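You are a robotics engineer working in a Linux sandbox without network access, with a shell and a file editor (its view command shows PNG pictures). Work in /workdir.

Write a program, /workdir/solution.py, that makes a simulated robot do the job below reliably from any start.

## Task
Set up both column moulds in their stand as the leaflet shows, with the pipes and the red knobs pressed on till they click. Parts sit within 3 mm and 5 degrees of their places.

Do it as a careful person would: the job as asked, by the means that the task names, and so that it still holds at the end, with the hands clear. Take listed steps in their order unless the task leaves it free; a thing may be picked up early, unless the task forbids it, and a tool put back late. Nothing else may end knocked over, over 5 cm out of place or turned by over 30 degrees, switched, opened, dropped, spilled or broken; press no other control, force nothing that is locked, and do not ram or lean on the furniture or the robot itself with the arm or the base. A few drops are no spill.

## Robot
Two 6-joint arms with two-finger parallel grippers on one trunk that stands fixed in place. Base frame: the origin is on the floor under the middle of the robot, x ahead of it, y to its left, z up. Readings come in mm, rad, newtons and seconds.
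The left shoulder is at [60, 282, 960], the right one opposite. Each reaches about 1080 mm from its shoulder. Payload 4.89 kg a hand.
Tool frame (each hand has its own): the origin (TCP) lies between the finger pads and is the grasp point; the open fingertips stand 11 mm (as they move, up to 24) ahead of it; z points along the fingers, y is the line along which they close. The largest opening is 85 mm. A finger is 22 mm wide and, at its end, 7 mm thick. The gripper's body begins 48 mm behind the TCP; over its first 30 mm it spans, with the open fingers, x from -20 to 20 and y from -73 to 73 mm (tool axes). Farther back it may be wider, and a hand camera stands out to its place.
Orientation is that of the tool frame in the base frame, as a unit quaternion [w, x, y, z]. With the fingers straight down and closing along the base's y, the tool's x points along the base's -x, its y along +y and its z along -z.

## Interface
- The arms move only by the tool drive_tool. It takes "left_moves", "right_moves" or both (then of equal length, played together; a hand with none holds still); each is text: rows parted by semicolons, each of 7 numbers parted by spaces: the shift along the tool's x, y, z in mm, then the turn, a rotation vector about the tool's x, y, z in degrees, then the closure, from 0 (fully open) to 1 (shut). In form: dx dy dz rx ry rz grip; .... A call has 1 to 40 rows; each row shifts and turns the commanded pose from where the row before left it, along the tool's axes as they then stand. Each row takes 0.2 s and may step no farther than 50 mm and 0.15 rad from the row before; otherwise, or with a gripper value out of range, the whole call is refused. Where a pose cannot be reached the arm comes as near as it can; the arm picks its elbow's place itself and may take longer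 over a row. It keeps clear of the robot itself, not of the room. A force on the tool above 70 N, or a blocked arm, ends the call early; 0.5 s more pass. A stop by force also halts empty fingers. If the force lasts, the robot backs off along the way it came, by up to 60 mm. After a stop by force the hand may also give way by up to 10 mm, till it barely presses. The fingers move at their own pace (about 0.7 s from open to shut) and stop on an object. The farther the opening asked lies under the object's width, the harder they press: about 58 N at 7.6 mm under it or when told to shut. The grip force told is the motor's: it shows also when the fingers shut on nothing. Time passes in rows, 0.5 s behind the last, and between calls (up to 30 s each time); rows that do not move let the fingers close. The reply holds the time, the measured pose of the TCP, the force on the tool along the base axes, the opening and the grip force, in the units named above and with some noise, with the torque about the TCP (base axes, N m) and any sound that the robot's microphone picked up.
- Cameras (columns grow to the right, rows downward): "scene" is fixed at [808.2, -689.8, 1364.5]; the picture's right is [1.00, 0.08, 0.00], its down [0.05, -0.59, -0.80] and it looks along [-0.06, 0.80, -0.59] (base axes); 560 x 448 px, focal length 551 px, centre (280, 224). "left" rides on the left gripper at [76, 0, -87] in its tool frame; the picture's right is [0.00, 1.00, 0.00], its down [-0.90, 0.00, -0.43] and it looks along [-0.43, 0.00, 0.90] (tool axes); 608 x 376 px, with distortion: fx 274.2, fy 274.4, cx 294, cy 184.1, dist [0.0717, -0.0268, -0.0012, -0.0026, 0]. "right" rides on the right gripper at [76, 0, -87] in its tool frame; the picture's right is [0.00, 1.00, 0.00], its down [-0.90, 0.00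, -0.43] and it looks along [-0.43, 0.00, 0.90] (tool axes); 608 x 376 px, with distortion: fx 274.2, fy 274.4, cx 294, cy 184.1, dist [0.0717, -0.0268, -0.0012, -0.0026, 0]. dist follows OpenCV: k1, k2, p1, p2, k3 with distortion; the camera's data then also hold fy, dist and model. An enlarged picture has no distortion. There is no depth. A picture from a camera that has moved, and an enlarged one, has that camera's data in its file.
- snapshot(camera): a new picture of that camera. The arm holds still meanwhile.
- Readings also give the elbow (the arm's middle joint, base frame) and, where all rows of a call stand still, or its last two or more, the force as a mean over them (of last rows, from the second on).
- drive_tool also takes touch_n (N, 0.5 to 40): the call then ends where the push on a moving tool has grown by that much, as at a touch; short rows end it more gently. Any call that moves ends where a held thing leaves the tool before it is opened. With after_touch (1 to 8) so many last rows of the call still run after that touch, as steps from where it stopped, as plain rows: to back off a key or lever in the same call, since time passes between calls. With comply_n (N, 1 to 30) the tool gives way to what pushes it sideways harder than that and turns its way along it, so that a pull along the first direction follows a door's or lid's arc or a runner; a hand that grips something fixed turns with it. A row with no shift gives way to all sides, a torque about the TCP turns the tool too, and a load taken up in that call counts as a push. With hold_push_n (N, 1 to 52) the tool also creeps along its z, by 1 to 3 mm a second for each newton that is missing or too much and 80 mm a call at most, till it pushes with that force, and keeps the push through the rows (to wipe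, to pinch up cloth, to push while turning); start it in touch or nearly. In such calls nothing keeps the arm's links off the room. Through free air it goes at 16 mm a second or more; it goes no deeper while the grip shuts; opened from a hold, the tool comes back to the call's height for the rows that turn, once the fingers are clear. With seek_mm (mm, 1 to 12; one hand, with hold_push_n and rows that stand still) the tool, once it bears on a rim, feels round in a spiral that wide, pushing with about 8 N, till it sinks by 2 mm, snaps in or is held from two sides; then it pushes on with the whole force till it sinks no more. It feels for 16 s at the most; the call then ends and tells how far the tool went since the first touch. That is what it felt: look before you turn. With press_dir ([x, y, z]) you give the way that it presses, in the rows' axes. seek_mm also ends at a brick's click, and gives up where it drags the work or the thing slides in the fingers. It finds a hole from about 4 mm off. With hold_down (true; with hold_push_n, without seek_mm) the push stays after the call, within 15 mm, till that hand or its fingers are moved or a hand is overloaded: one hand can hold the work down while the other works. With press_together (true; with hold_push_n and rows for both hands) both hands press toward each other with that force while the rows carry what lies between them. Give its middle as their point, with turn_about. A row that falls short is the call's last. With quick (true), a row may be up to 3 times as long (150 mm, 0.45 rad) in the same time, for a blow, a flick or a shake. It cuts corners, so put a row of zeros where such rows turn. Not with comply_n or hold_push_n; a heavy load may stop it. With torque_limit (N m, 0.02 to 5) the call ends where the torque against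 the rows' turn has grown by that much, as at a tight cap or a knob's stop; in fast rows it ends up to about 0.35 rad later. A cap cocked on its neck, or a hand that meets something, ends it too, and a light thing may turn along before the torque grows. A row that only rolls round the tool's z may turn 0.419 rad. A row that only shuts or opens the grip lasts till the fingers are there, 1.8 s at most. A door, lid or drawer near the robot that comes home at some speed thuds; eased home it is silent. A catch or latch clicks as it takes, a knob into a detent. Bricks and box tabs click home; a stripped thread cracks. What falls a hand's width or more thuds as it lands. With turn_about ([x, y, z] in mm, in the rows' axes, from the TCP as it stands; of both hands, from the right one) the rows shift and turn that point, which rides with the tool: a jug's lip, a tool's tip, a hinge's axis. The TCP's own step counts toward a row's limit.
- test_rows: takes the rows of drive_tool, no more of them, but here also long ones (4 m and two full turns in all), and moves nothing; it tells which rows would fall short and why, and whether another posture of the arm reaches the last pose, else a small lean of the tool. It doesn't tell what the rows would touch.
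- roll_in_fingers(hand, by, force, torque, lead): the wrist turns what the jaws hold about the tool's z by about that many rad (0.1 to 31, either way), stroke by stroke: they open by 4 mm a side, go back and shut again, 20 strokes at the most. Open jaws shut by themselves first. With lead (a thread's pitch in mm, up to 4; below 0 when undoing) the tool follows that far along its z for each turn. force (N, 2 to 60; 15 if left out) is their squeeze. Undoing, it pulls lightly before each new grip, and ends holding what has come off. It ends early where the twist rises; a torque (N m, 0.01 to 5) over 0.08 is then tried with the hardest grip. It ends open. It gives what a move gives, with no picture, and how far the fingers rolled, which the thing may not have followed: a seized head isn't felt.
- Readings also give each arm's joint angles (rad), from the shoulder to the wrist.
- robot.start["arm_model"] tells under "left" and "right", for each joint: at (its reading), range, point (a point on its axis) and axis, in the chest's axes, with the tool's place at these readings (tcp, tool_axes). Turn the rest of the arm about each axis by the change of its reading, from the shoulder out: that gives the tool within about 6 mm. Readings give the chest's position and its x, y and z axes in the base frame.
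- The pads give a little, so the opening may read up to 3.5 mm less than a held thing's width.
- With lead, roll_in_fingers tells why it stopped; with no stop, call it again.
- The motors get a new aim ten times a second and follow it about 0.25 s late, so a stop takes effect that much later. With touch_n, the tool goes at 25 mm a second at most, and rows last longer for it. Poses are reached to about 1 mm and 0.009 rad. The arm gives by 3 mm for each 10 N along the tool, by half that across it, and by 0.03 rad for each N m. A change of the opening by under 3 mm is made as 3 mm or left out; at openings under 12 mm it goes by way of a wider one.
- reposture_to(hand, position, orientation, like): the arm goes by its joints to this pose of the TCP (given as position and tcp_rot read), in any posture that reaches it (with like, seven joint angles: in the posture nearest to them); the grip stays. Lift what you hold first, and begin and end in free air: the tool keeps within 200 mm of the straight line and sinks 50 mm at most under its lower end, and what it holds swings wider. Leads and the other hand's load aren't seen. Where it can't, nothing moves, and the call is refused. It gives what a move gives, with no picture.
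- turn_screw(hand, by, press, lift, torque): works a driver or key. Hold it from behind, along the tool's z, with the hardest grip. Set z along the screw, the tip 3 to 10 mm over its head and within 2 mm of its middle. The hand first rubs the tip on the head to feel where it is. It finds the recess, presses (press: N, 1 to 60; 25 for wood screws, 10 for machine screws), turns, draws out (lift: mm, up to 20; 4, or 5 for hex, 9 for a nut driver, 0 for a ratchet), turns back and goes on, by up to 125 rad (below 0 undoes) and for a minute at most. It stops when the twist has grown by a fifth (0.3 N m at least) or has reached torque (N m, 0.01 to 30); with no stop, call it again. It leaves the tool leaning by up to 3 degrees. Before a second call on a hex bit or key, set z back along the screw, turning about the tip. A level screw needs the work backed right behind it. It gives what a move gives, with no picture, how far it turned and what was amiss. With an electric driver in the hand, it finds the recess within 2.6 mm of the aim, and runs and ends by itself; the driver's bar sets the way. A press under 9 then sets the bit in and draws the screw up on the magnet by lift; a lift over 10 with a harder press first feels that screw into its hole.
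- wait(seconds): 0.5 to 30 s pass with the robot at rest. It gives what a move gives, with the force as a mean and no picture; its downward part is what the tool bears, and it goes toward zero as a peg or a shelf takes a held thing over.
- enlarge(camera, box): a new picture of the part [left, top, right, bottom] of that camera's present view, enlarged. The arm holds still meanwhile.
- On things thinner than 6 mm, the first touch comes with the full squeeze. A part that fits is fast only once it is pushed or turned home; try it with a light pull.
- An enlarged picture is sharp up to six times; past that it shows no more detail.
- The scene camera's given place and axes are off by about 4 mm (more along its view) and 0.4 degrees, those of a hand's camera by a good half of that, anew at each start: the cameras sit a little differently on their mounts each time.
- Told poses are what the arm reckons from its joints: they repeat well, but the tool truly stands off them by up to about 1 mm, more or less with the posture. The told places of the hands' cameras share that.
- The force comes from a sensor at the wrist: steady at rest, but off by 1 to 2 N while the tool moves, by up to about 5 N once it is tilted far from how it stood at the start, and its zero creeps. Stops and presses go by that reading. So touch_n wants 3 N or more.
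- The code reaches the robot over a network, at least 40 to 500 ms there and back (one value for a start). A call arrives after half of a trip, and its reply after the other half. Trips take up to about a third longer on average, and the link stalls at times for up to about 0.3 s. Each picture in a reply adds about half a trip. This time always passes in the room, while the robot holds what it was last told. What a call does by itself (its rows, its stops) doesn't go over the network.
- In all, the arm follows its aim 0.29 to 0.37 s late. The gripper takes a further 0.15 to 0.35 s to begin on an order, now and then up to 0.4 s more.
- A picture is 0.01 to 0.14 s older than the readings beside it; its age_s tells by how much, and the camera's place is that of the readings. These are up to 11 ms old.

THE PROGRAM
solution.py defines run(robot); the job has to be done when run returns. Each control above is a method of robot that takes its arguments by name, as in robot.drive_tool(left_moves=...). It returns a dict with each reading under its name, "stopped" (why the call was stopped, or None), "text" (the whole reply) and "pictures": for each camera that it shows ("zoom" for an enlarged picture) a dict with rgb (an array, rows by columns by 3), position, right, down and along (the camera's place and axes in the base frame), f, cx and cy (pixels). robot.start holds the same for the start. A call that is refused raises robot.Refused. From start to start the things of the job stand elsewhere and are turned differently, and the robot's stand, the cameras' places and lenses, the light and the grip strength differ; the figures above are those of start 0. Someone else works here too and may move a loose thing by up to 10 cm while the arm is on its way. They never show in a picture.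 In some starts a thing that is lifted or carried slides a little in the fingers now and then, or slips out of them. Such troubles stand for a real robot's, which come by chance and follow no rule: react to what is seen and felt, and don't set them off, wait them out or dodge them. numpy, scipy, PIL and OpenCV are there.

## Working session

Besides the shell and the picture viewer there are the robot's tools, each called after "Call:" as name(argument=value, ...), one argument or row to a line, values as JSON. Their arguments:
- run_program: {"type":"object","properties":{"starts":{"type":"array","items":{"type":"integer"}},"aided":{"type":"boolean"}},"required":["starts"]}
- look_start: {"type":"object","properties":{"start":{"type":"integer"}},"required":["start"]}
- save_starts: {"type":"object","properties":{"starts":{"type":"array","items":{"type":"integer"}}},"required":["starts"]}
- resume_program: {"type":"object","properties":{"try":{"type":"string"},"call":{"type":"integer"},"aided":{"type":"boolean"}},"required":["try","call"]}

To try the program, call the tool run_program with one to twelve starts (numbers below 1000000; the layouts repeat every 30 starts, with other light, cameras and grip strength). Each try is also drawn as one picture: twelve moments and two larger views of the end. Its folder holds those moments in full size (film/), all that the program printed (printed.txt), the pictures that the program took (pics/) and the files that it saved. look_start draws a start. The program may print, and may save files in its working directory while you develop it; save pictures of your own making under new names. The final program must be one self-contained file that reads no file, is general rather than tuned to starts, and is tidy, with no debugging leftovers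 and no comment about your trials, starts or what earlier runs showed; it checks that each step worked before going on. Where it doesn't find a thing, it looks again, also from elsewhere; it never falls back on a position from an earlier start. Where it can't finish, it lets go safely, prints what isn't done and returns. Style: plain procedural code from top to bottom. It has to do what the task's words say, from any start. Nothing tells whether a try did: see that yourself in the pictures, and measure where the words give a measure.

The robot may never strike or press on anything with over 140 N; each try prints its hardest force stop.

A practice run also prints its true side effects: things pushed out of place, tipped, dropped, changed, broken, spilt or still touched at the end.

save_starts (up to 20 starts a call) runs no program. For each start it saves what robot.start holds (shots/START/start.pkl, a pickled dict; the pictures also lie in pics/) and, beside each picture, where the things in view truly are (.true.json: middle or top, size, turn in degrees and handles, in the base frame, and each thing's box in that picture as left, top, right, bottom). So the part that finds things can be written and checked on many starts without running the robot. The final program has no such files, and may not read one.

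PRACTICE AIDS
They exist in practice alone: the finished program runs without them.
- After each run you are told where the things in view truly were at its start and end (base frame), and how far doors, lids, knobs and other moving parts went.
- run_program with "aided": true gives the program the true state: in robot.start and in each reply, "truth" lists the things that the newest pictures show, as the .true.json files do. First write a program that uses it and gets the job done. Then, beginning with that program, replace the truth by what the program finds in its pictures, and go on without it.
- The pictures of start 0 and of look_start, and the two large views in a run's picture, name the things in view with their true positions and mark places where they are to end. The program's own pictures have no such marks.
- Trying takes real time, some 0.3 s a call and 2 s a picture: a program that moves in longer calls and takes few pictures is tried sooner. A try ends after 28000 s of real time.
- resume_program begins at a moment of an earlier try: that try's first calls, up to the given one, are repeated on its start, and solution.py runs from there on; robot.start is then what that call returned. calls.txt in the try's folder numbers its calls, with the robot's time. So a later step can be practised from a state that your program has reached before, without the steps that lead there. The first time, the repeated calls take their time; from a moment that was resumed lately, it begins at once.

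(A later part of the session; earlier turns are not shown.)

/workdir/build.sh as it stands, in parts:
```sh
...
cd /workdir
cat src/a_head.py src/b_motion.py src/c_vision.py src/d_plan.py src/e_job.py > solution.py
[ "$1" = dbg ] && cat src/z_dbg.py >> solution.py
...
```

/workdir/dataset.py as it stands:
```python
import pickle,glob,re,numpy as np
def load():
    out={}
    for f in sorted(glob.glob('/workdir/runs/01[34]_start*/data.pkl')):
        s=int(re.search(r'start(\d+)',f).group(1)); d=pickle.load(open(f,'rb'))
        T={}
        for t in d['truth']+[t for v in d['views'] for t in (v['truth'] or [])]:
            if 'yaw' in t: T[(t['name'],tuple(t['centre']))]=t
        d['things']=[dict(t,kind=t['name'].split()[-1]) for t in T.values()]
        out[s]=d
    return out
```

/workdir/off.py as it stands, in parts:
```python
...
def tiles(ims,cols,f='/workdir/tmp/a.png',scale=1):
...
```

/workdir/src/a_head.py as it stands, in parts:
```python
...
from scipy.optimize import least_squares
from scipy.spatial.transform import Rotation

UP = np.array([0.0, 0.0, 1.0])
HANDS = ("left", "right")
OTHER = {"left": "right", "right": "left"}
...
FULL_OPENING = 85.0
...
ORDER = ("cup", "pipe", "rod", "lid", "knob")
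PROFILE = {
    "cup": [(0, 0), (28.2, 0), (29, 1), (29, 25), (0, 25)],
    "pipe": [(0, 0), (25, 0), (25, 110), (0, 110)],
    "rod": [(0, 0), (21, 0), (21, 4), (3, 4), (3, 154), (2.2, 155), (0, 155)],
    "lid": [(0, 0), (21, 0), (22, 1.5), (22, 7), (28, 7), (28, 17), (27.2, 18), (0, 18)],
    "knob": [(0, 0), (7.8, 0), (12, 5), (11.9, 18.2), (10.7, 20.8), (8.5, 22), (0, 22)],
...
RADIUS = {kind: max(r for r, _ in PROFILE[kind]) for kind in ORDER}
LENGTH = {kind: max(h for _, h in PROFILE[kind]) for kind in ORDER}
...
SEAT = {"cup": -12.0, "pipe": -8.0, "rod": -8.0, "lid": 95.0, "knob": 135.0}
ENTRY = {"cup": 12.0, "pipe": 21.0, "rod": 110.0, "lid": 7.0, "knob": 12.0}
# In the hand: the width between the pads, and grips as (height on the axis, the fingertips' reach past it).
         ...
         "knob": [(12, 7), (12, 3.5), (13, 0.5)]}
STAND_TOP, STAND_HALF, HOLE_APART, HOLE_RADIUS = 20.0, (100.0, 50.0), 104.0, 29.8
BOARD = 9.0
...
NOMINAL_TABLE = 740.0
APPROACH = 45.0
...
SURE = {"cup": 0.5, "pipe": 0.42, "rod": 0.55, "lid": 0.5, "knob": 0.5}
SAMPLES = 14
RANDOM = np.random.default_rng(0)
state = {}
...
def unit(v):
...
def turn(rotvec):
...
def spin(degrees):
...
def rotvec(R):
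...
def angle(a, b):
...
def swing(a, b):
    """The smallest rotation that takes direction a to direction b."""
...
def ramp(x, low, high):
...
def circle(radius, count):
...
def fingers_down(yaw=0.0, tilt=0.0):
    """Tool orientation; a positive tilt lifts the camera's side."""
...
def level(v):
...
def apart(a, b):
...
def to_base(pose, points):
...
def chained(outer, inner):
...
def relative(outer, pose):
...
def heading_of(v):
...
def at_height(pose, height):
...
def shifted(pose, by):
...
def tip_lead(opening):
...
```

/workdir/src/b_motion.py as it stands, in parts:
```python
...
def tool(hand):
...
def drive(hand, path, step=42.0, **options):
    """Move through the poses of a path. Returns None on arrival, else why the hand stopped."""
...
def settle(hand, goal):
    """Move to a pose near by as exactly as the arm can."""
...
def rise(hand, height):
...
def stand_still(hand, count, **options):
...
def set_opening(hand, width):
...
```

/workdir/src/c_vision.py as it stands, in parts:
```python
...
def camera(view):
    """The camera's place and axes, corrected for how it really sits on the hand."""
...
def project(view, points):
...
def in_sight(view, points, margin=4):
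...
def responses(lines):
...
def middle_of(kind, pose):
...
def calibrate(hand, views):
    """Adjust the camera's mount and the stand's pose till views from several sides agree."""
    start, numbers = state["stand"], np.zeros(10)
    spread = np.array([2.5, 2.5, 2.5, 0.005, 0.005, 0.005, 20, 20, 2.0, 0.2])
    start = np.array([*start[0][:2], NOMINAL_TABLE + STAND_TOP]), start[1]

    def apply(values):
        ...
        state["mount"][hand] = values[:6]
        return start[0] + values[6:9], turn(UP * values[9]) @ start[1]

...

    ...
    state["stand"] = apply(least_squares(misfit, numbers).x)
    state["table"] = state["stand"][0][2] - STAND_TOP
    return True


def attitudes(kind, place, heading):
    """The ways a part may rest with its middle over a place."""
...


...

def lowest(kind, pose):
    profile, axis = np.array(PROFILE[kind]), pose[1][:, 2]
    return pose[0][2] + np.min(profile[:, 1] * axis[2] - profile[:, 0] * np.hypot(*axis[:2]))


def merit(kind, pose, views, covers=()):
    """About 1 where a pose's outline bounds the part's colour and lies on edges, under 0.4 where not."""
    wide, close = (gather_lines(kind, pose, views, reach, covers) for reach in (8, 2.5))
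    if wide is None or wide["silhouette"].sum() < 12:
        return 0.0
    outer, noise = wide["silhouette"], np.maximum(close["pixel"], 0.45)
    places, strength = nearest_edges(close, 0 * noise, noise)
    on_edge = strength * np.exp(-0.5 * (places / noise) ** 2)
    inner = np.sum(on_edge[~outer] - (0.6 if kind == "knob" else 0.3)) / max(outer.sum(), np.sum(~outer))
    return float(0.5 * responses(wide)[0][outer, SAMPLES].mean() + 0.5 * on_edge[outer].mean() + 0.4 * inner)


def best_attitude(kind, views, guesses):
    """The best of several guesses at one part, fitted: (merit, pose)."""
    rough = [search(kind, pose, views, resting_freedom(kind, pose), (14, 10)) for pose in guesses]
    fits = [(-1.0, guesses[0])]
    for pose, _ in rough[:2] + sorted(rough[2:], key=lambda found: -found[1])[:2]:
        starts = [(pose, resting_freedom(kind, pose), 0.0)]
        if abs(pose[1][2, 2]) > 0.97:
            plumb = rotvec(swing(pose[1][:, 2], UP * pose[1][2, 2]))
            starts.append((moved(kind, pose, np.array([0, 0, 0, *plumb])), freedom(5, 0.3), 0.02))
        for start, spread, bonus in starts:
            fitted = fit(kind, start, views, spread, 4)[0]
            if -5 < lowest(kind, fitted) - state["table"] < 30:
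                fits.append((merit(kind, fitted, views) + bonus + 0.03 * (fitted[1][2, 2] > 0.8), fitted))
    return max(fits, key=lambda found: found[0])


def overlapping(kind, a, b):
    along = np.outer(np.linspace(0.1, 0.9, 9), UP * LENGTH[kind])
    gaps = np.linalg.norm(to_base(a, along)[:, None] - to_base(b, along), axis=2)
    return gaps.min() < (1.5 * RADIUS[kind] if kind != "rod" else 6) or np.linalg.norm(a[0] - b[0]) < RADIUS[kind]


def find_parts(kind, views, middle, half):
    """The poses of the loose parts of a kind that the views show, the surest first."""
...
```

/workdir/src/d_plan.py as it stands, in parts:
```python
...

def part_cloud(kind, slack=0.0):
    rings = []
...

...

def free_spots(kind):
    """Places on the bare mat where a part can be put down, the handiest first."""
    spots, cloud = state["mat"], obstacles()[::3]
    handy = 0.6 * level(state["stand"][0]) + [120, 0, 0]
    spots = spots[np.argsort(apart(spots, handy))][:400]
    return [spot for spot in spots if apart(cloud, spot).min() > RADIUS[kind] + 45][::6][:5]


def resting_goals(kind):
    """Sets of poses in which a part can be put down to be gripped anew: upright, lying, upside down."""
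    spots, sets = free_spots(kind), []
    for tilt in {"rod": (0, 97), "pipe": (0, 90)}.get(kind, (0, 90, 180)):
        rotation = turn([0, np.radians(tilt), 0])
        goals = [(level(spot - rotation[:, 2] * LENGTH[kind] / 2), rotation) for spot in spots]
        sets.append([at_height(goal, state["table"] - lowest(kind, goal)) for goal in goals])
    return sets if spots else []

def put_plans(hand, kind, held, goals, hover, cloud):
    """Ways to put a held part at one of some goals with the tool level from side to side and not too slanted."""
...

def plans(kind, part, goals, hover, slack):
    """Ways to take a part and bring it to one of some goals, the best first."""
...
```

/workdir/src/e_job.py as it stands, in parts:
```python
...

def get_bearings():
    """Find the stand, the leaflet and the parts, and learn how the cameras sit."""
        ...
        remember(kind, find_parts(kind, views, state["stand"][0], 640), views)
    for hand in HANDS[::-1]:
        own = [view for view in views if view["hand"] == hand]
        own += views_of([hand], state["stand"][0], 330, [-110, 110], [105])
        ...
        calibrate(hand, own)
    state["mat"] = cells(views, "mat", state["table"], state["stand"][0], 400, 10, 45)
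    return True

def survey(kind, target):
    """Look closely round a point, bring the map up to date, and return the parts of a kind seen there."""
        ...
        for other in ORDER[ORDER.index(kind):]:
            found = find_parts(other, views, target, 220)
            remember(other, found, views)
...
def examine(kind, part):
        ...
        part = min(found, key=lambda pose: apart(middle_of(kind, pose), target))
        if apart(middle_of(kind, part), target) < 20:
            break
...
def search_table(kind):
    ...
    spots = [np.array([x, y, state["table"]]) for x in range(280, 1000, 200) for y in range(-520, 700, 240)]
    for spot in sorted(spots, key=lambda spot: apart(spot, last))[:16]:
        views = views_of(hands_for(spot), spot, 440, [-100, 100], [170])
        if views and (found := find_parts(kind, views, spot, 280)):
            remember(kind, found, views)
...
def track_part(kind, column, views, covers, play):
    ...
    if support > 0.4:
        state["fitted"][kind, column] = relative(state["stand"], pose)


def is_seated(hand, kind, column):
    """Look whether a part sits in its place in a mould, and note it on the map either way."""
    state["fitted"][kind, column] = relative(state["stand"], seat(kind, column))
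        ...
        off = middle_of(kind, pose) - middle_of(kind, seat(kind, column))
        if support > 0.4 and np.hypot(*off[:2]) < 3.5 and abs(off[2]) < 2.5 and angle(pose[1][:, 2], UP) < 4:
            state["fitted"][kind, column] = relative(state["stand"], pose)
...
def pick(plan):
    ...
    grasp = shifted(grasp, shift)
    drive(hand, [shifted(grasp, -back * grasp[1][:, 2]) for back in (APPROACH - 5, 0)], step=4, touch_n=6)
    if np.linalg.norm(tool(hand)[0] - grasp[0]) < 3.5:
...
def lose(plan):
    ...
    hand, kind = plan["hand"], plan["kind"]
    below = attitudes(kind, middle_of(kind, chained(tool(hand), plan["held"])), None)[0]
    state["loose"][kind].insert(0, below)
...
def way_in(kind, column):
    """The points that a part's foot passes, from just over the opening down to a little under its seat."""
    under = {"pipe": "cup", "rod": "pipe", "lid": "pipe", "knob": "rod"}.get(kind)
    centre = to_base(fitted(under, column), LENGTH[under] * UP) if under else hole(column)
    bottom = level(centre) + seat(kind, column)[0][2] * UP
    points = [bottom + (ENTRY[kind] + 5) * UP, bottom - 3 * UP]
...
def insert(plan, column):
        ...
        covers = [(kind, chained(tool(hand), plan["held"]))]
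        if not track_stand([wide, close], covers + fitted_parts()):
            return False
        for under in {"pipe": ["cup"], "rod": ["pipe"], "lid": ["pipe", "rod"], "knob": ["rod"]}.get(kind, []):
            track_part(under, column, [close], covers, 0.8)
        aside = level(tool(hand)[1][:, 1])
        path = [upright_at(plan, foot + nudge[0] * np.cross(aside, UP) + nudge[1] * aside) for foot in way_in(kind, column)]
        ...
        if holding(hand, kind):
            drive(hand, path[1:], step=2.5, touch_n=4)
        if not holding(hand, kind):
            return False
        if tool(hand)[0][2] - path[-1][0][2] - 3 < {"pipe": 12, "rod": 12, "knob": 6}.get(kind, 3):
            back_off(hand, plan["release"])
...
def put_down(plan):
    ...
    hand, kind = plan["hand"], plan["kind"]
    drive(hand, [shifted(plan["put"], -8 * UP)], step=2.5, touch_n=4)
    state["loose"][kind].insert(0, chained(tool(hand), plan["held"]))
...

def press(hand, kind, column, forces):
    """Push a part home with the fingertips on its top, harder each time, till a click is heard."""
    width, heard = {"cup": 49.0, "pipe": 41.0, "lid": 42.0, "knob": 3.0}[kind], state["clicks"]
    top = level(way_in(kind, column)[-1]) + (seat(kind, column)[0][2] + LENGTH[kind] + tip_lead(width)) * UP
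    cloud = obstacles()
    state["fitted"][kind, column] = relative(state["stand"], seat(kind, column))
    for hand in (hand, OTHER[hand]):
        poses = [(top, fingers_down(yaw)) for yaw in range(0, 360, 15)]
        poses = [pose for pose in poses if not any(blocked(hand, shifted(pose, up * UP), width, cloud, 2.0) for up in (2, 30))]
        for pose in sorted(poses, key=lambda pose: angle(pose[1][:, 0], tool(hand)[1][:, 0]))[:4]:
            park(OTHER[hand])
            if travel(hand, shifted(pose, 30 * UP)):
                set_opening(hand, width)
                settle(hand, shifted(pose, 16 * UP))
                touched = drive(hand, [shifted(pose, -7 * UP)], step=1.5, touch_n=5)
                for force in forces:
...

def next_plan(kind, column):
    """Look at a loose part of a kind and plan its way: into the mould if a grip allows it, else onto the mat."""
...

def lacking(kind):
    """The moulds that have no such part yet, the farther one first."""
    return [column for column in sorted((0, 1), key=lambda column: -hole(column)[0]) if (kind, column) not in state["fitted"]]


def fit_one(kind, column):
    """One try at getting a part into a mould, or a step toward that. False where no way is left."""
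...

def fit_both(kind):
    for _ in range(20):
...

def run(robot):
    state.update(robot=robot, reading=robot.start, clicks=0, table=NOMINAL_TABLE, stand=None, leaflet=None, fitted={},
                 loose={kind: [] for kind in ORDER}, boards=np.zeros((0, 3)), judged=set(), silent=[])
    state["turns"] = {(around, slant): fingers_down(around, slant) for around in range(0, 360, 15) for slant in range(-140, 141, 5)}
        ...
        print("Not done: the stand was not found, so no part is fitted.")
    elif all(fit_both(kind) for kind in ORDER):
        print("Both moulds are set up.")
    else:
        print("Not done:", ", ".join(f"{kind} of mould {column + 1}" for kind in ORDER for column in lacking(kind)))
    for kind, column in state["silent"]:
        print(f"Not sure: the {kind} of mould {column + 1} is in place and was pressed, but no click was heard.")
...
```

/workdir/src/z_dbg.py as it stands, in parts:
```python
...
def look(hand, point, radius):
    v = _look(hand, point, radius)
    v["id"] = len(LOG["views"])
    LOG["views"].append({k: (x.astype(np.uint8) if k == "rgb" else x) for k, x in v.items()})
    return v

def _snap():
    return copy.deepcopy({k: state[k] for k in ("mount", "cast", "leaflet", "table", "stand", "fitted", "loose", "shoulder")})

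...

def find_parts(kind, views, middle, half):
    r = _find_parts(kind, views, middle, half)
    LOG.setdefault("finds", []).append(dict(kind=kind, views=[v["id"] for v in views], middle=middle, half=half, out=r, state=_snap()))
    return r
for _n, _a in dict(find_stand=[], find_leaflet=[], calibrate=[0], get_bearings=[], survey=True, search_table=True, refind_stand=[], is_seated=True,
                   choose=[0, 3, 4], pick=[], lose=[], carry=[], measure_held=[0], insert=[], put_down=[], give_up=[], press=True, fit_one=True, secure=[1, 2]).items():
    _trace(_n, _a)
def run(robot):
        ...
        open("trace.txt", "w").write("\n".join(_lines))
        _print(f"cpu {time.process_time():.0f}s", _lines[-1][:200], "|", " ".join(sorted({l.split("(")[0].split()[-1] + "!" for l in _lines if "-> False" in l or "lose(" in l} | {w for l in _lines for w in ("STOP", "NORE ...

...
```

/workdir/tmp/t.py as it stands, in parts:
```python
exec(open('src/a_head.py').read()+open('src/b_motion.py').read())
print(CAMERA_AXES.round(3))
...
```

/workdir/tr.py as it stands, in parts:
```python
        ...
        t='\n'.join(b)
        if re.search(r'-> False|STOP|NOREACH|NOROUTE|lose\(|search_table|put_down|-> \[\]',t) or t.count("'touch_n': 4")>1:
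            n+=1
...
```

View /workdir/tmp/a.png

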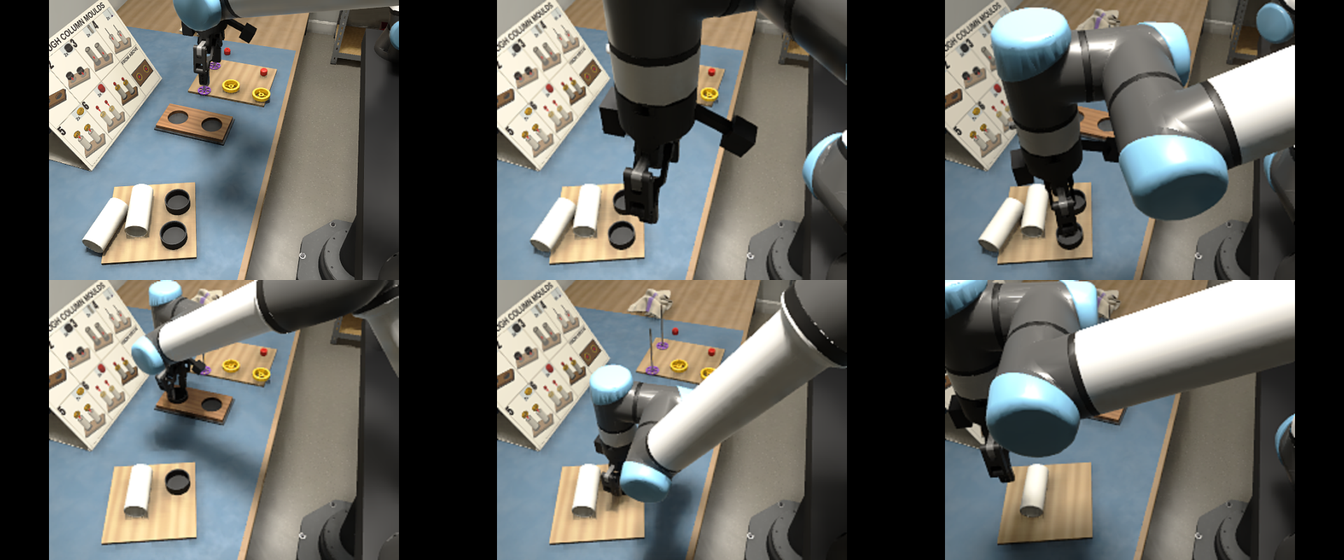

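```bash
cd /workdir
python3 vw.py 018_start19 0.5 137 139 142 144 147 149 150 153
```

```text
(no output)
```

View /workdir/tmp/a.png

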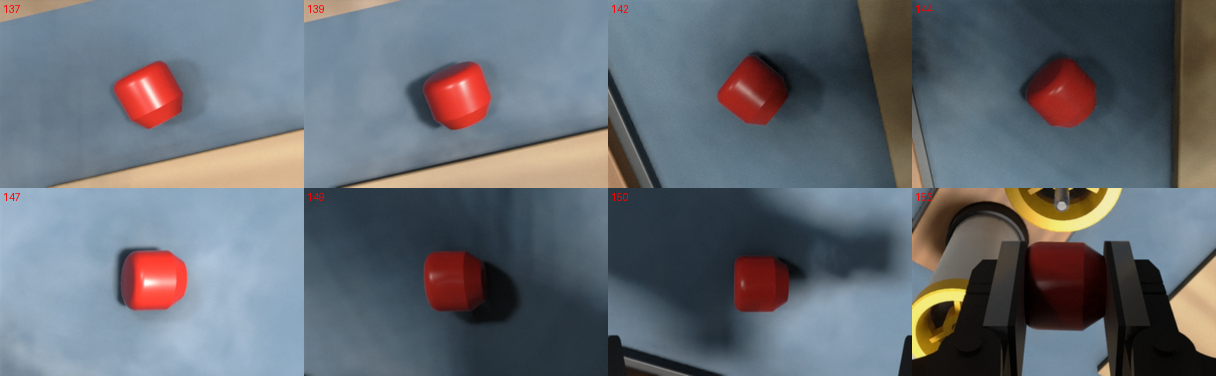

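```bash
cd /workdir && cat > lg.py <<'E'
# helpers for logged runs
from off import *
import pickle,glob
def loadlog(run):
    return pickle.load(open(glob.glob(f'/workdir/runs/{run}/log.pkl')[0],'rb'))
def lviews(L,ids):
    return [{**L['views'][i],'rgb':L['views'][i]['rgb'].astype(np.float32)} for i in ids]
def restore(rec):
    state.update(rec['state'])
def f1(p): return f"{p[0].round(1).tolist()} {p[1][:,2].round(2).tolist()}"
E
cat > t9.py <<'E'
from lg import *
for run,ids in (('018_start19',[(137,139),(142,144),(147,149)]),('018_start17',[(135,137),(140,142)])):
    L=loadlog(run)
    for a,b in ids:
        rec=[f for f in L['finds'] if f['kind']=='knob' and a in f['views']][0]; restore(rec)
        V=lviews(L,rec['views']); V2=[V[1],V[3]]
        p0=min(rec['out'],key=lambda p:apart(p[0],rec['middle'])); c=middle_of('knob',p0)
        t=time.time(); res=[]
        for g in attitudes('knob',c,None):
            g=shifted(g,c-middle_of('knob',g))
            r,sc=search('knob',g,V2,freedom(1.5,15),(4,2.5))
            p,sup=polish('knob',r,V2,freedom(1.5,15))
            res.append((merit('knob',p,V2),sc,sup,p,merit('knob',g,V2)))
        print(run,a,'was',f1(p0),round(merit('knob',p0,V2),2),f'{time.time()-t:.1f}s')
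        for m,sc,sup,p,m0 in sorted(res,key=lambda r:-r[0])[:7]: print(f'   m{m:.2f} sc{sc:.2f} sup{sup:.2f} m0 {m0:.2f}',f1(p))
E
python3 t9.py
```

```text
018_start19 137 was [247.3, -284.9, 750.0] [-0.96, -0.23, 0.16] 0.83 0.8s
   m0.83 sc0.45 sup0.84 m0 0.57 [247.3, -284.9, 750.0] [-0.96, -0.23, 0.16]
   m0.74 sc0.33 sup0.66 m0 0.57 [246.4, -285.1, 748.7] [-0.93, -0.22, 0.3]
   m0.69 sc0.38 sup0.56 m0 0.51 [226.3, -289.7, 751.7] [0.97, 0.24, -0.07]
   m0.64 sc0.32 sup0.54 m0 0.53 [238.5, -298.9, 752.3] [-0.2, 0.98, 0.1]
   m0.62 sc0.34 sup0.52 m0 0.46 [243.3, -284.3, 744.7] [-0.65, -0.3, 0.7]
   m0.61 sc0.33 sup0.48 m0 0.55 [235.9, -287.8, 740.4] [0.07, -0.03, 1.0]
   m0.60 sc0.29 sup0.47 m0 0.54 [236.2, -277.0, 752.5] [0.08, -1.0, -0.02]
018_start19 142 was [366.7, 124.7, 750.9] [-0.7, -0.71, 0.06] 0.91 0.8s
   m0.91 sc0.58 sup0.84 m0 0.86 [366.7, 124.7, 750.9] [-0.7, -0.71, 0.06]
   m0.76 sc0.45 sup0.59 m0 0.70 [351.3, 108.8, 751.7] [0.7, 0.71, -0.07]
   m0.73 sc0.31 sup0.62 m0 0.54 [350.6, 123.8, 748.8] [0.71, -0.68, 0.16]
   m0.73 sc0.37 sup0.61 m0 0.56 [366.3, 108.3, 752.2] [-0.69, 0.71, -0.14]
   m0.71 sc0.38 sup0.58 m0 0.68 [358.4, 116.5, 740.9] [0.03, -0.01, 1.0]
   m0.68 sc0.35 sup0.58 m0 0.68 [364.8, 122.8, 745.1] [-0.53, -0.56, 0.63]
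   m0.64 sc0.26 sup0.51 m0 0.50 [356.7, 109.9, 743.0] [0.14, 0.58, 0.81]
018_start19 147 was [265.1, -13.4, 740.2] [-0.0, -0.0, 1.0] 0.74 0.8s
   m0.84 sc0.48 sup0.81 m0 0.59 [259.6, -3.8, 750.9] [0.49, -0.87, 0.08]
   m0.80 sc0.30 sup0.74 m0 0.53 [260.4, -4.8, 747.0] [0.42, -0.78, 0.47]
   m0.78 sc0.43 sup0.72 m0 0.60 [260.4, -5.0, 745.9] [0.42, -0.75, 0.52]
   m0.76 sc0.40 sup0.66 m0 0.56 [275.0, -8.2, 753.4] [-0.86, -0.49, -0.14]
   m0.76 sc0.38 sup0.65 m0 0.56 [256.1, -19.4, 749.7] [0.85, 0.5, 0.15]
   m0.74 sc0.23 sup0.66 m0 0.32 [255.8, -19.8, 752.5] [0.86, 0.5, -0.13]
   m0.74 sc0.32 sup0.66 m0 0.48 [268.1, -19.2, 741.1] [-0.24, 0.46, 0.85]
018_start17 135 was [239.9, -215.8, 760.4] [-0.81, -0.13, -0.58] 0.93 0.8s
   m0.93 sc0.69 sup0.77 m0 0.76 [239.9, -215.8, 760.4] [-0.81, -0.13, -0.58]
   m0.93 sc0.54 sup0.77 m0 0.50 [239.9, -215.8, 760.4] [-0.81, -0.13, -0.57]
   m0.86 sc0.53 sup0.76 m0 0.50 [222.2, -217.9, 745.3] [0.68, 0.04, 0.73]
   m0.84 sc0.38 sup0.73 m0 0.44 [223.1, -219.3, 745.7] [0.62, 0.19, 0.76]
   m0.76 sc0.44 sup0.67 m0 0.62 [238.9, -213.1, 749.1] [-0.7, -0.4, 0.59]
   m0.75 sc0.46 sup0.68 m0 0.71 [239.8, -218.6, 749.2] [-0.8, 0.16, 0.58]
   m0.74 sc0.40 sup0.66 m0 0.57 [239.3, -219.1, 749.1] [-0.74, 0.22, 0.63]
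018_start17 140 was [295.2, 8.3, 750.1] [-0.02, -1.0, 0.1] 0.88 0.8s
   m0.88 sc0.54 sup0.81 m0 0.82 [295.2, 8.3, 750.2] [-0.02, -1.0, 0.1]
   m0.80 sc0.47 sup0.68 m0 0.76 [305.9, -3.6, 750.8] [-1.0, 0.05, 0.01]
   m0.80 sc0.47 sup0.69 m0 0.75 [283.8, -2.7, 750.6] [1.0, -0.03, -0.01]
   m0.77 sc0.40 sup0.67 m0 0.69 [295.7, 7.3, 746.4] [-0.06, -0.92, 0.39]
   m0.74 sc0.44 sup0.56 m0 0.71 [294.7, -13.8, 752.0] [0.02, 1.0, -0.09]
   m0.70 sc0.42 sup0.54 m0 0.48 [294.5, -13.7, 753.9] [0.05, 0.94, -0.34]
   m0.69 sc0.31 sup0.54 m0 0.50 [284.2, -4.2, 747.7] [0.96, 0.1, 0.26]
```

```bash
cd /workdir && python3 - <<'E'
p='src/c_vision.py'; s=open(p).read()
old=s[s.index("def attitudes("):]
new='''def lowest(kind, pose):
    profile, axis = np.array(PROFILE[kind]), pose[1][:, 2]
    return pose[0][2] + np.min(profile[:, 1] * axis[2] - profile[:, 0] * np.hypot(*axis[:2]))


def resting(kind, place, axis, floor):
    """A part on a floor with its middle, or a rod with its disc, over a place."""
    pose = level(place - axis * (0 if kind == "rod" else LENGTH[kind] / 2)), swing(UP, axis)
    return at_height(pose, floor - lowest(kind, pose))


def attitudes(kind, heading):
    """The ways a part's axis may point when it is at rest."""
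    if kind == "pipe":
        return [UP if heading is None else spin(heading)[:, 0]]
    slopes = {"rod": [-0.12], "knob": [0.1, -0.7, 0.8]}.get(kind, [0.0])
    return [UP] + [-UP] * (kind != "rod") + [unit(way + slope * UP) for way in circle(1.0, 12) for slope in slopes]


def seeds(kind, views, middle, half, floor):
    """Guesses at parts of a kind: place, heading (of a lying pipe) and score."""
    radius = RADIUS[kind]
    height = floor + {"rod": 4, "pipe": 45}.get(kind, LENGTH[kind] / 2)
    found = [(place, None, score) for place, _, score in matches(
        views, kind, height, middle, half, 2, lambda x, y: 2 * (np.hypot(x, y) < radius) - 1 * (np.hypot(x, y) < radius + 16),
        radius + 17 - (radius + 17) % 2, [0], 4)]
    if kind == "pipe":
        found += matches(views, kind, floor + radius, middle, half, 3, lambda x, y: oblong(x, y, 55, 25, 12), 78,
                         range(0, 180, 10), 4)
    return [seed for seed in found if seed[2] > {"rod": 0.1, "lid": 0.15}.get(kind, 0.25)]


def merit(kind, pose, views, covers=()):
    """About 1 where a pose's outline bounds the part's colour and lies on edges, under 0.4 where not."""
    wide, close = (gather_lines(kind, pose, views, reach, covers) for reach in (8, 2.5))
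    if wide is None or wide["silhouette"].sum() < 12:
        return 0.0
    outer, noise = wide["silhouette"], np.maximum(close["pixel"], 0.3 if kind == "knob" else 0.45)
    places, strength = nearest_edges(close, 0 * noise, noise)
    on_edge = strength * np.exp(-0.5 * (places / noise) ** 2)
    inner = np.sum(on_edge[~outer] - (0.5 if kind == "knob" else 0.3)) / max(outer.sum(), np.sum(~outer))
    return float(0.5 * responses(wide)[0][outer, SAMPLES].mean() + 0.5 * on_edge[outer].mean() + 0.4 * inner)


def shaft_way(disc, views):
    """The direction from a rod's disc in which all views show a thin bar."""
    count = np.arange(24000)
    rising = 1 - 1.45 * (count + 0.5) / len(count)
    ways = np.column_stack([np.sqrt(1 - rising ** 2) * [np.cos(2.39996 * count), np.sin(2.39996 * count)], rising[None]][0].T.tolist()) \\
        if False else np.column_stack([np.sqrt(1 - rising ** 2) * np.cos(2.39996 * count), np.sqrt(1 - rising ** 2) * np.sin(2.39996 * count), rising])
    ways = ways[disc[2] + ways[:, 2] * LENGTH["rod"] > state["table"] - 4]
    points, scores = disc + ways[:, None] * np.linspace(35, 145, 12)[:, None], []
    for view in views:
        sight = disc - camera(view)[0]
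        image = cv2.GaussianBlur(np.log(view["rgb"] + 20), (0, 0), max(view["f"] / np.linalg.norm(sight), 0.6))
        across = unit(np.cross(ways, sight))[:, None]
        grids = [project(view, points + aside * across)[0].astype(np.float32) for aside in (-6, 0, 6)]
        left, middle, right = (cv2.remap(image, grid, None, cv2.INTER_LINEAR) for grid in grids)
        step = np.minimum(*(np.linalg.norm(middle - side, axis=2) for side in (left, right)))
        scores.append(ramp(step - np.linalg.norm(left - right, axis=2) / 2, 0, 0.25).mean(1))
    return ways[(np.min(scores, 0) + np.mean(scores, 0)).argmax()]


def best_attitude(kind, views, place, heading, floor):
    """The best of several guesses at one part, fitted: (merit, pose)."""
    guesses = [resting(kind, place, axis, floor) for axis in attitudes(kind, heading)]
    spread = freedom([8, 8, 6], [4, 4, 12] if kind == "pipe" and heading is None else 12)
    rough = [search(kind, pose, views, spread, (14, 10)) for pose in (guesses[:1] if kind == "knob" else guesses)]
    best = max(rough, key=lambda found: found[1])[0]
    if kind == "knob":
        starts = [shifted(pose, middle_of(kind, best) - middle_of(kind, pose)) for pose in guesses]
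    elif kind == "rod":
        disc, way = to_base(best, 2 * UP), shaft_way(to_base(best, 2 * UP), views)
        starts = [rough[0][0], best, (disc - 2 * way, swing(UP, way))]
    else:
        starts = [pose for pose, _ in rough[:2] + sorted(rough[2:], key=lambda found: -found[1])[:3]]
    plumbed = [moved(kind, pose, np.array([0, 0, 0, *rotvec(swing(pose[1][:, 2], UP * pose[1][2, 2]))]))
               for pose in starts if abs(pose[1][2, 2]) > 0.95]
    fits = [(-1.0, best)]
    for poses, spread, bonus in ((starts, freedom(2, 15) if kind == "knob" else spread, 0.0), (plumbed, freedom(5, 0.3), 0.02)):
        for pose in poses:
            pose = fit(kind, pose, views, spread, 2 if kind == "knob" else 4)[0]
            if lowest(kind, pose) > state["table"] - 5 and abs(lowest(kind, pose) - floor) < 26:
                fits.append((merit(kind, pose, views) + bonus + 0.03 * (pose[1][2, 2] > 0.8), pose))
    return max(fits, key=lambda found: found[0])


def overlapping(kind, a, b):
    along = np.outer(np.linspace(0.1, 0.9, 9), UP * LENGTH[kind])
    gaps = np.linalg.norm(to_base(a, along)[:, None] - to_base(b, along), axis=2)
    return gaps.min() < (1.5 * RADIUS[kind] if kind != "rod" else 6) or np.linalg.norm(a[0] - b[0]) < RADIUS[kind]


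def find_parts(kind, views, middle, half, floors=None):
    """The poses of the loose parts of a kind that the views show at about the floors' heights, the surest first."""
    found = []
    for floor in floors or [state["table"] + BOARD / 2]:
        for place, heading, _ in seeds(kind, views, middle, half, floor):
            sharpest = {}
            for view in sorted(views, key=lambda view: np.linalg.norm(view["at"] - place) / view["f"]):
                if in_sight(view, place + circle(RADIUS[kind], 6)).mean() > 0.8:
                    sharpest.setdefault(tuple(np.round(view["at"] / 20)), view)
            if len(sharpest) > 1:
                found.append(best_attitude(kind, list(sharpest.values())[:3], place, heading, floor))
    parts, fitted = [], [pose for other, pose in fitted_parts() if other == kind]
    for value, pose in sorted(found, key=lambda part: -part[0]):
        in_hole = any(apart(pose[0], hole(column)) < 20 for column in (0, 1)) and lowest(kind, pose) < state["table"] + 5
        if value > SURE[kind] and not in_hole and not any(overlapping(kind, pose, other) for other in parts + fitted):
            parts.append(pose)
    return parts
'''
new=new.replace('''    ways = np.column_stack([np.sqrt(1 - rising ** 2) * [np.cos(2.39996 * count), np.sin(2.39996 * count)], rising[None]][0].T.tolist()) \\
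        if False else np.column_stack([np.sqrt(1 - rising ** 2) * np.cos(2.39996 * count), np.sqrt(1 - rising ** 2) * np.sin(2.39996 * count), rising])
''','''    around = np.pi * (3 - np.sqrt(5)) * count
    ways = np.column_stack([np.sqrt(1 - rising ** 2) * np.cos(around), np.sqrt(1 - rising ** 2) * np.sin(around), rising])
''')
s=s.replace(old,new)
open(p,'w').write(s)
E
cat > t9.py <<'E'
from lg import *
def go(run,kind,cond,n=99):
    L=loadlog(run)
    for rec in [f for f in L['finds'] if f['kind']==kind and cond(f)][:n]:
        restore(rec); V=lviews(L,rec['views']); t=time.time()
        R=find_parts(kind,V,rec['middle'],rec['half'])
        print(run,rec['views'][0],'was',[f1(p) for p in rec['out']],'\n     now',[f1(p)+f' {merit(kind,p,V[1::2] if len(V)==4 else V):.2f}' for p in R],f'{time.time()-t:.1f}s')
go('018_start19','knob',lambda f:f['views'][0] in(136,141,146))
go('018_start17','knob',lambda f:f['views'][0] in(134,139))
go('015_start5','rod',lambda f:any(p[1][2,2]<.5 for p in f['out']),5)
go('016_start5','rod',lambda f:any(p[1][2,2]<.5 for p in f['out']),5)
E
python3 t9.py
```

```text
018_start19 136 was ['[247.3, -284.9, 750.0] [-0.96, -0.23, 0.16]'] 
     now ['[247.4, -284.7, 750.1] [-0.96, -0.23, 0.14] 0.81'] 1.4s
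018_start19 141 was ['[366.7, 124.7, 750.9] [-0.7, -0.71, 0.06]'] 
     now ['[366.7, 124.7, 750.9] [-0.7, -0.71, 0.06] 0.89'] 1.3s
018_start19 146 was ['[265.1, -13.4, 740.2] [-0.0, -0.0, 1.0]'] 
     now ['[259.6, -3.8, 750.9] [0.49, -0.87, 0.08] 0.81'] 1.3s
018_start17 134 was ['[239.9, -215.8, 760.4] [-0.81, -0.13, -0.58]'] 
     now ['[239.9, -215.8, 760.4] [-0.81, -0.13, -0.58] 0.93'] 1.3s
018_start17 139 was ['[295.2, 8.3, 750.1] [-0.02, -1.0, 0.1]'] 
     now ['[295.2, 8.3, 750.2] [-0.02, -1.0, 0.1] 0.86'] 1.4s
015_start5 93 was ['[494.5, -151.0, 762.2] [-0.51, -0.86, -0.02]'] 
     now ['[492.9, -154.5, 760.8] [0.52, 0.85, 0.05] 0.80'] 0.7s
015_start5 97 was ['[493.0, -154.9, 761.3] [0.51, 0.86, 0.03]'] 
     now ['[493.0, -154.9, 761.3] [0.51, 0.86, 0.03] 0.85'] 0.7s
015_start5 101 was ['[492.6, -154.8, 760.1] [0.51, 0.86, 0.02]'] 
     now ['[492.6, -154.8, 760.1] [0.51, 0.86, 0.02] 0.90'] 1.3s
015_start5 105 was ['[493.5, -155.3, 760.3] [0.52, 0.85, 0.02]'] 
     now ['[493.5, -155.3, 760.4] [0.52, 0.85, 0.02] 0.78'] 0.6s
015_start5 107 was ['[492.6, -154.8, 760.7] [0.51, 0.86, 0.02]'] 
     now ['[492.6, -154.8, 760.7] [0.51, 0.86, 0.02] 0.90'] 1.2s
016_start5 91 was ['[473.6, -182.7, 749.0] [-0.0, -0.0, 1.0]', '[462.2, -355.0, 770.1] [0.08, -0.98, -0.18]'] 
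     now ['[473.6, -182.8, 749.1] [-0.0, 0.0, 1.0] 1.02', '[462.2, -355.0, 770.1] [0.08, -0.98, -0.18] 0.98'] 2.3s
016_start5 95 was ['[462.0, -355.0, 770.1] [0.08, -0.98, -0.18]'] 
     now ['[462.0, -355.0, 770.1] [0.08, -0.98, -0.18] 0.97'] 1.8s
```

```bash
cd /workdir && python3 - <<'E'
def rep(s,a,b):
    assert s.count(a)==1,(s.count(a),a)
    return s.replace(a,b)
def repl_fn(s,start,end,new):
    return s[:s.index(start)]+new+s[s.index(end):]
p='src/c_vision.py'; s=open(p).read()
s=rep(s,'''    start, numbers = state["stand"], np.zeros(10)
    spread = np.array([2.5, 2.5, 2.5, 0.005, 0.005, 0.005, 20, 20, 2.0, 0.2])
    start = np.array([*start[0][:2], NOMINAL_TABLE + STAND_TOP]), start[1]
''','''    start, numbers = at_height(state["stand"], state["table"] + STAND_TOP), np.zeros(9)
    spread = np.array([2.5, 2.5, 2.5, 0.005, 0.005, 0.005, 20, 20, 0.2])
''')
s=rep(s,"return start[0] + values[6:9], turn(UP * values[9]) @ start[1]","return start[0] + [*values[6:8], 0], turn(UP * values[8]) @ start[1]")
s=rep(s,'''    state["table"] = state["stand"][0][2] - STAND_TOP
''','')
open(p,'w').write(s)

p='src/d_plan.py'; s=open(p).read()
s=repl_fn(s,"def free_spots(","def resting_goals(",'''def free_spots(kind):
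    """Places on the bare mat where a part can be put down, the roomiest and handiest first."""
    spots, chosen = state["mat"], []
    room = cKDTree(level(obstacles())).query(level(spots))[0]
    cost = 0.25 * apart(spots, 0.6 * state["stand"][0] + [160, 0, 0]) - np.minimum(room, 130) + np.maximum(330 - spots[:, 0], 0)
    for index in np.argsort(cost):
        if room[index] > RADIUS[kind] + 30 and all(apart(spots[index], spot) > 70 for spot in chosen):
            chosen.append(spots[index])
    return chosen[:5]


''')
s=rep(s,'state["table"] - lowest(kind, goal)) for goal in goals])','state["table"] + 2 - lowest(kind, goal)) for goal in goals])')
s=repl_fn(s,"def put_plans(","def plans(",'''def can_be_raised(kind, part, cloud):
    """Whether a hand could come at a lying part from the side of its top, so as to stand it up."""
    pose = to_base(part, LENGTH[kind] * UP) + 30 * UP, fingers_down(heading_of(part[1][:, 2]), 45)
    return not all(blocked(hand, pose, FULL_OPENING, cloud, 12.0) for hand in HANDS)


def put_plans(hand, kind, held, goals, hover, cloud):
    """Ways to put a held part at one of some goals with the tool level from side to side and not too slanted."""
    for goal in goals:
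        lying = abs(goal[1][2, 2]) < 0.9
        for roll in range(0, 360, 15):
            rolled = goal[0], goal[1] @ spin(roll)
            rotation = rolled[1] @ held[1].T
            if abs(rotation[2, 1]) < 0.14 and -rotation[2, 2] > 0.5:
                for pose, width in placing(hand, kind, held, rolled, cloud, hover):
                    if not lying or can_be_raised(kind, chained(pose, held), cloud):
                        yield pose, width
                if not lying:
                    break


''')
s=rep(s,'''def part_cloud(''','''def lacking(kind):
    """The moulds that have no such part yet, the farther one first."""
    return [column for column in sorted((0, 1), key=lambda column: -hole(column)[0]) if (kind, column) not in state["fitted"]]


def part_cloud(''')
open(p,'w').write(s)

p='src/a_head.py'; s=open(p).read()
s=rep(s,"from scipy.spatial.transform","from scipy.spatial import cKDTree\nfrom scipy.spatial.transform")
s=rep(s,'''ENTRY = {''','''TAKEN_BY = {"cup": (), "pipe": ("cup",), "rod": ("pipe",), "lid": ("pipe", "rod"), "knob": ("rod", "lid")}
ENTRY = {''')
s=rep(s,'''STAND_TOP, STAND_HALF''','''# Heights over the stand's top at which a dropped part may lodge.
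LEDGES = {"cup": (4,), "pipe": (8,), "rod": (6, 102), "lid": (6, 100), "knob": (4, 111, 135)}
STAND_TOP, STAND_HALF''')
open(p,'w').write(s)

p='src/e_job.py'; s=open(p).read()
s=repl_fn(s,"def lacking(","def fit_one(","")
s=rep(s,'''def get_bearings(''','''def touch(hands, point, width, cloud):
    """Lower the fingertips gently onto a point. Returns the hand that touched something, or None."""
    goal = point + tip_lead(width) * UP
    for hand in hands:
        poses = [(goal, fingers_down(yaw)) for yaw in range(0, 360, 15)]
        poses = [pose for pose in poses if not any(blocked(hand, shifted(pose, up * UP), width, cloud, 2.0) for up in (4, 30))]
        for pose in sorted(poses, key=lambda pose: angle(pose[1][:, 0], tool(hand)[1][:, 0]))[:4]:
            park(OTHER[hand])
            if travel(hand, shifted(pose, 40 * UP)):
                set_opening(hand, width)
                settle(hand, shifted(pose, 16 * UP))
                if drive(hand, [shifted(pose, -10 * UP)], step=1.2, touch_n=5):
                    return hand
                rise(hand, goal[2] + 50)
                return None
    return None


def feel_height():
    """Learn the table's height from a touch on the stand, between its holes."""
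    if hand := touch(hands_for(state["stand"][0]), state["stand"][0], 3.0, obstacles()):
        state["stand"] = at_height(state["stand"], tool(hand)[0][2] - tip_lead(3.0))
        rise(hand, tool(hand)[0][2] + 60)
    state["table"] = state["stand"][0][2] - STAND_TOP


def get_bearings(''')
s=rep(s,'''    for hand in HANDS[::-1]:
        own = [view''','''    feel_height()
    for hand in HANDS[::-1]:
        own = [view''')
s=rep(s,'cells(views, "mat", state["table"], state["stand"][0], 400, 10, 45)','cells(views, "mat", state["table"], state["stand"][0], 480, 10, 40)')
s=rep(s,'''def survey(''','''def floors_near(kind, point):
    """The heights at which a part may have come to rest round a point."""
    ledges = LEDGES[kind] if apart(point, state["stand"][0]) < 220 else ()
    return [state["table"] + BOARD / 2] + [state["stand"][0][2] + ledge for ledge in ledges]


def survey(''')
s=rep(s,"found = find_parts(other, views, target, 220)","found = find_parts(other, views, target, 220, floors_near(kind, target) if other == kind else None)")
s=rep(s,"        if apart(middle_of(kind, part), target) < 20:","        if np.linalg.norm(middle_of(kind, part) - target) < 22:")
s=rep(s,'''    for spot in sorted(spots, key=lambda spot: apart(spot, last))[:16]:
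        views = views_of(hands_for(spot), spot, 440, [-100, 100], [170])
        if views and (found := find_parts(kind, views, spot, 280)):''','''    for spot in [state["stand"][0] + 50 * UP] + sorted(spots, key=lambda spot: apart(spot, last))[:18]:
        views = views_of(hands_for(spot), spot, 440, [-100, 100], [170], RANDOM.uniform(-45, 45))
        if views and (found := find_parts(kind, views, spot, 280, floors_near(kind, spot))):''')
s=rep(s,'''        state["fitted"][kind, column] = relative(state["stand"], pose)


def is_seated''','''        state["fitted"][kind, column] = relative(state["stand"], pose)
    return support > 0.4


def is_seated''')
s=rep(s,"abs(off[2]) < 2.5","abs(off[2]) < 3")
s=rep(s,'''    drive(hand, [shifted(grasp, -back * grasp[1][:, 2]) for back in (APPROACH - 5, 0)], step=4, touch_n=6)''','''    drive(hand, [shifted(grasp, -back * grasp[1][:, 2]) for back in (APPROACH - 5, 0)], step=2, touch_n=6)''')
s=rep(s,'attitudes(kind, middle_of(kind, chained(tool(hand), plan["held"])), None)[0]','resting(kind, middle_of(kind, chained(tool(hand), plan["held"])), UP, state["table"])')
s=rep(s,'''    under = {"pipe": "cup", "rod": "pipe", "lid": "pipe", "knob": "rod"}.get(kind)
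    centre = to_base(fitted(under, column), LENGTH[under] * UP) if under else hole(column)
''','''    centre = hole(column)
    for under in TAKEN_BY[kind][:1]:
        centre = to_base(fitted(under, column), LENGTH[under] * UP)
''')
s=rep(s,'''        if not track_stand([wide, close], covers + fitted_parts()):
            return False
        for under in {"pipe": ["cup"], "rod": ["pipe"], "lid": ["pipe", "rod"], "knob": ["rod"]}.get(kind, []):
            track_part(under, column, [close], covers, 0.8)
''','''        seen = [track_stand([wide, close], covers + fitted_parts())]
        seen += [track_part(under, column, [close], covers, 0.8) for under in TAKEN_BY[kind]]
        if not any(seen):
            return False
''')
s=rep(s,"drive(hand, path[1:], step=2.5, touch_n=4)","drive(hand, path[1:], step=1.5, touch_n=4)")
s=rep(s,'''< {"pipe": 12, "rod": 12, "knob": 6}.get(kind, 3):''','''< min(ENTRY[kind] / 2, 12):''')
s=rep(s,'''[shifted(plan["put"], -8 * UP)], step=2.5, touch_n=4)''','''[shifted(plan["put"], -10 * UP)], step=1.5, touch_n=4)''')
s=repl_fn(s,"def press(","def next_plan(",'''def press(hand, kind, column, forces):
    """Push a part home with the fingertips on its top, harder each time, till a click is heard."""
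    heard, cloud = state["clicks"], obstacles()
    top = level(way_in(kind, column)[-1]) + (seat(kind, column)[0][2] + LENGTH[kind]) * UP
    state["fitted"][kind, column] = relative(state["stand"], seat(kind, column))
    if hand := touch([hand, OTHER[hand]], top, {"cup": 49.0, "pipe": 41.0, "lid": 42.0, "knob": 3.0}[kind], cloud):
        for force in forces:
            if state["clicks"] == heard:
                stand_still(hand, 8, hold_push_n=force, hold_down=True)
        state["aim"][hand] = tool(hand)[0], state["aim"][hand][1]
        rise(hand, top[2] + 75)
    del state["fitted"][kind, column]


''')
s=rep(s,'''def fit_both(''','''def teeters(pipe):
    """Whether a pipe lies with its middle at a board's edge, from where it could roll away."""
    middle = middle_of("pipe", pipe)
    if abs(pipe[1][2, 2]) > 0.5 or middle[2] < state["table"] + RADIUS["pipe"] + 3 or len(state["boards"]) < 3:
        return False
    board = cv2.convexHull(state["boards"][:, :2].astype(np.float32))
    return cv2.pointPolygonTest(board, (float(middle[0]), float(middle[1])), True) < 6


def steady_pipes():
    """Stand a teetering pipe up on the mat before the work begins beside it."""
    for pipe in list(state["loose"]["pipe"]):
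        pipe = examine("pipe", pipe)
        if pipe is not None and teeters(pipe):
            plan = next(filter(None, (choose("pipe", pipe, goals, 30.0, 0.0) for goals in resting_goals("pipe"))), None)
            if plan and pick(plan):
                put_down(plan) if carry(plan) else give_up(plan)


def fit_both(''')
s=rep(s,'''    elif all(fit_both(kind) for kind in ORDER):
        print("Both moulds are set up.")
    else:
        print("Not done:", ", ".join(f"{kind} of mould {column + 1}" for kind in ORDER for column in lacking(kind)))
''','''    else:
        steady_pipes()
        if all(fit_both(kind) for kind in ORDER):
            print("Both moulds are set up.")
        else:
            print("Not done:", ", ".join(f"{kind} of mould {column + 1}" for kind in ORDER for column in lacking(kind)))
''')
open(p,'w').write(s)

p='src/z_dbg.py'; s=open(p).read()
s=rep(s,'''    v["id"] = len(LOG["views"])
''','''    v["id"] = len(LOG["views"])
    v["truth"] = _last[0].get("truth")
''')
s=rep(s,'''def find_parts(kind, views, middle, half):
    r = _find_parts(kind, views, middle, half)
    LOG.setdefault("finds", []).append(dict(kind=kind,''','''def find_parts(kind, views, middle, half, floors=None):
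    r = _find_parts(kind, views, middle, half, floors)
    LOG.setdefault("finds", []).append(dict(floors=floors, kind=kind,''')
s=rep(s,'''"loose", "shoulder")})''','''"loose", "shoulder", "mat", "boards", "aim") if k in state})''')
s=rep(s,"secure=[1, 2]","secure=[1, 2], teeters=[0], touch=[1]")
s=rep(s,'''def run(robot):
    try:
        _run(robot)''','''class _Dropper:
    """Practice: opens the fingers at a random moment of a carry."""

    def __init__(self, robot):
        self.robot, self.count, self.left = robot, None, DROPS
        self.rng = np.random.default_rng(int(abs(robot.start["left_position"][0] * 10)) + SEED)

    def __getattr__(self, name):
        return getattr(self.robot, name)

    def drive_tool(self, **k):
        key = [a for a in k if a.endswith("_moves")][0]
        if self.count is None or not key.startswith(self.hand):
            return self.robot.drive_tool(**k)
        rows = [r.split() for r in k[key].split(";")]
        if "touch_n" in k:
            self.count = None
        if self.count is None or self.count >= len(rows) - 1:
            self.count = self.count and max(self.count - len(rows), 0)
            return self.robot.drive_tool(**k)
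        shut = rows[0][-1]
        rows = rows[:self.count + 3]
        for r in rows[self.count:]:
            r[-1] = str(max(float(shut) - 0.3, 0))
        self.count = None
        self.robot.drive_tool(**{key: ";".join(" ".join(r) for r in rows)})
        self.robot.wait(seconds=0.6)
        reply = self.robot.drive_tool(**{key: "0 0 0 0 0 0 " + shut})
        reply["stopped"] = "stopped in row 0 (test hand): the held thing left the tool (injected)"
        self.left -= 1
        return reply


_pick = pick


def pick(plan):
    r = _pick(plan)
    d = state["robot"]
    if DROPS:
        d.count = None
        if r and d.left > 0 and d.rng.random() < DROP_CHANCE.get(plan["kind"], 0):
            d.count, d.hand = int(d.rng.integers(2, 26)), plan["hand"]
            print("      INJECT", d.count)
    return r


def run(robot):
    try:
        _run(_Dropper(robot) if DROPS else robot)''')
s=rep(s,'''LOG = {''','''DROPS, SEED, DROP_CHANCE = 0, 0, {"cup": .45, "pipe": .45, "rod": .45, "lid": .55, "knob": .55}
LOG = {''')
s=rep(s,'''if "-> False" in l or "lose(" in l}''','''if ("-> False" in l and "teeters" not in l) or "lose(" in l or "put_down(" in l}''')
open(p,'w').write(s)
E
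cat > build.sh <<'E'
#!/bin/bash
# build.sh [dbg [DROPS [SEED]]]
cd /workdir
cat src/a_head.py src/b_motion.py src/c_vision.py src/d_plan.py src/e_job.py > solution.py
[ "$1" = dbg ] && sed "s/^DROPS, SEED, DROP_CHANCE = 0, 0,/DROPS, SEED, DROP_CHANCE = ${2:-0}, ${3:-0},/" src/z_dbg.py >> solution.py
python3 -m py_compile solution.py && python3 -m pyflakes solution.py 2>/dev/null | grep -v redefinition
wc -l solution.py
E
sed -i "s/if re.search(r'-> False|/if re.search(r'(?<!\\\\]>\\\\)) -> False|/" tr.py; grep -n "re.search" tr.py | head -1
./build.sh dbg 6 0
cat > t10.py <<'E'
# free spots drawn over a layout
from lg import *
ims=[]
for run in sys.argv[1:]:
    L=loadlog(run); rec=L['finds'][6]; restore(rec); state['boards']=np.zeros((0,3))
    V=lviews(L,L['finds'][0]['views']); state['mat']=cells(V,'mat',state['table'],state['stand'][0],480,10,40)
    im=np.full((420,640,3),255,np.uint8); P=lambda p:(int(320-p[1]/2.2),int(420-(p[0]-150)/2.2))
    for p in state['mat']: cv2.circle(im,P(p),2,(150,180,255),-1)
    for p in obstacles()[::5]: cv2.circle(im,P(p),1,(0,0,0),-1)
    for k,p in enumerate(free_spots('rod')): cv2.putText(im,str(k),P(p),0,.5,(255,0,0),2)
    ims.append(im)
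tiles(ims,2,scale=.8)
E
python3 t10.py 018_start19 018_start17 018_start0 018_start6
```

```text
12:        if re.search(r'(?<!\]>\)) -> False|STOP|NOREACH|NOROUTE|lose\(|search_table|put_down|-> \[\]',t) or t.count("'touch_n': 4")>1:
1727 solution.py
```

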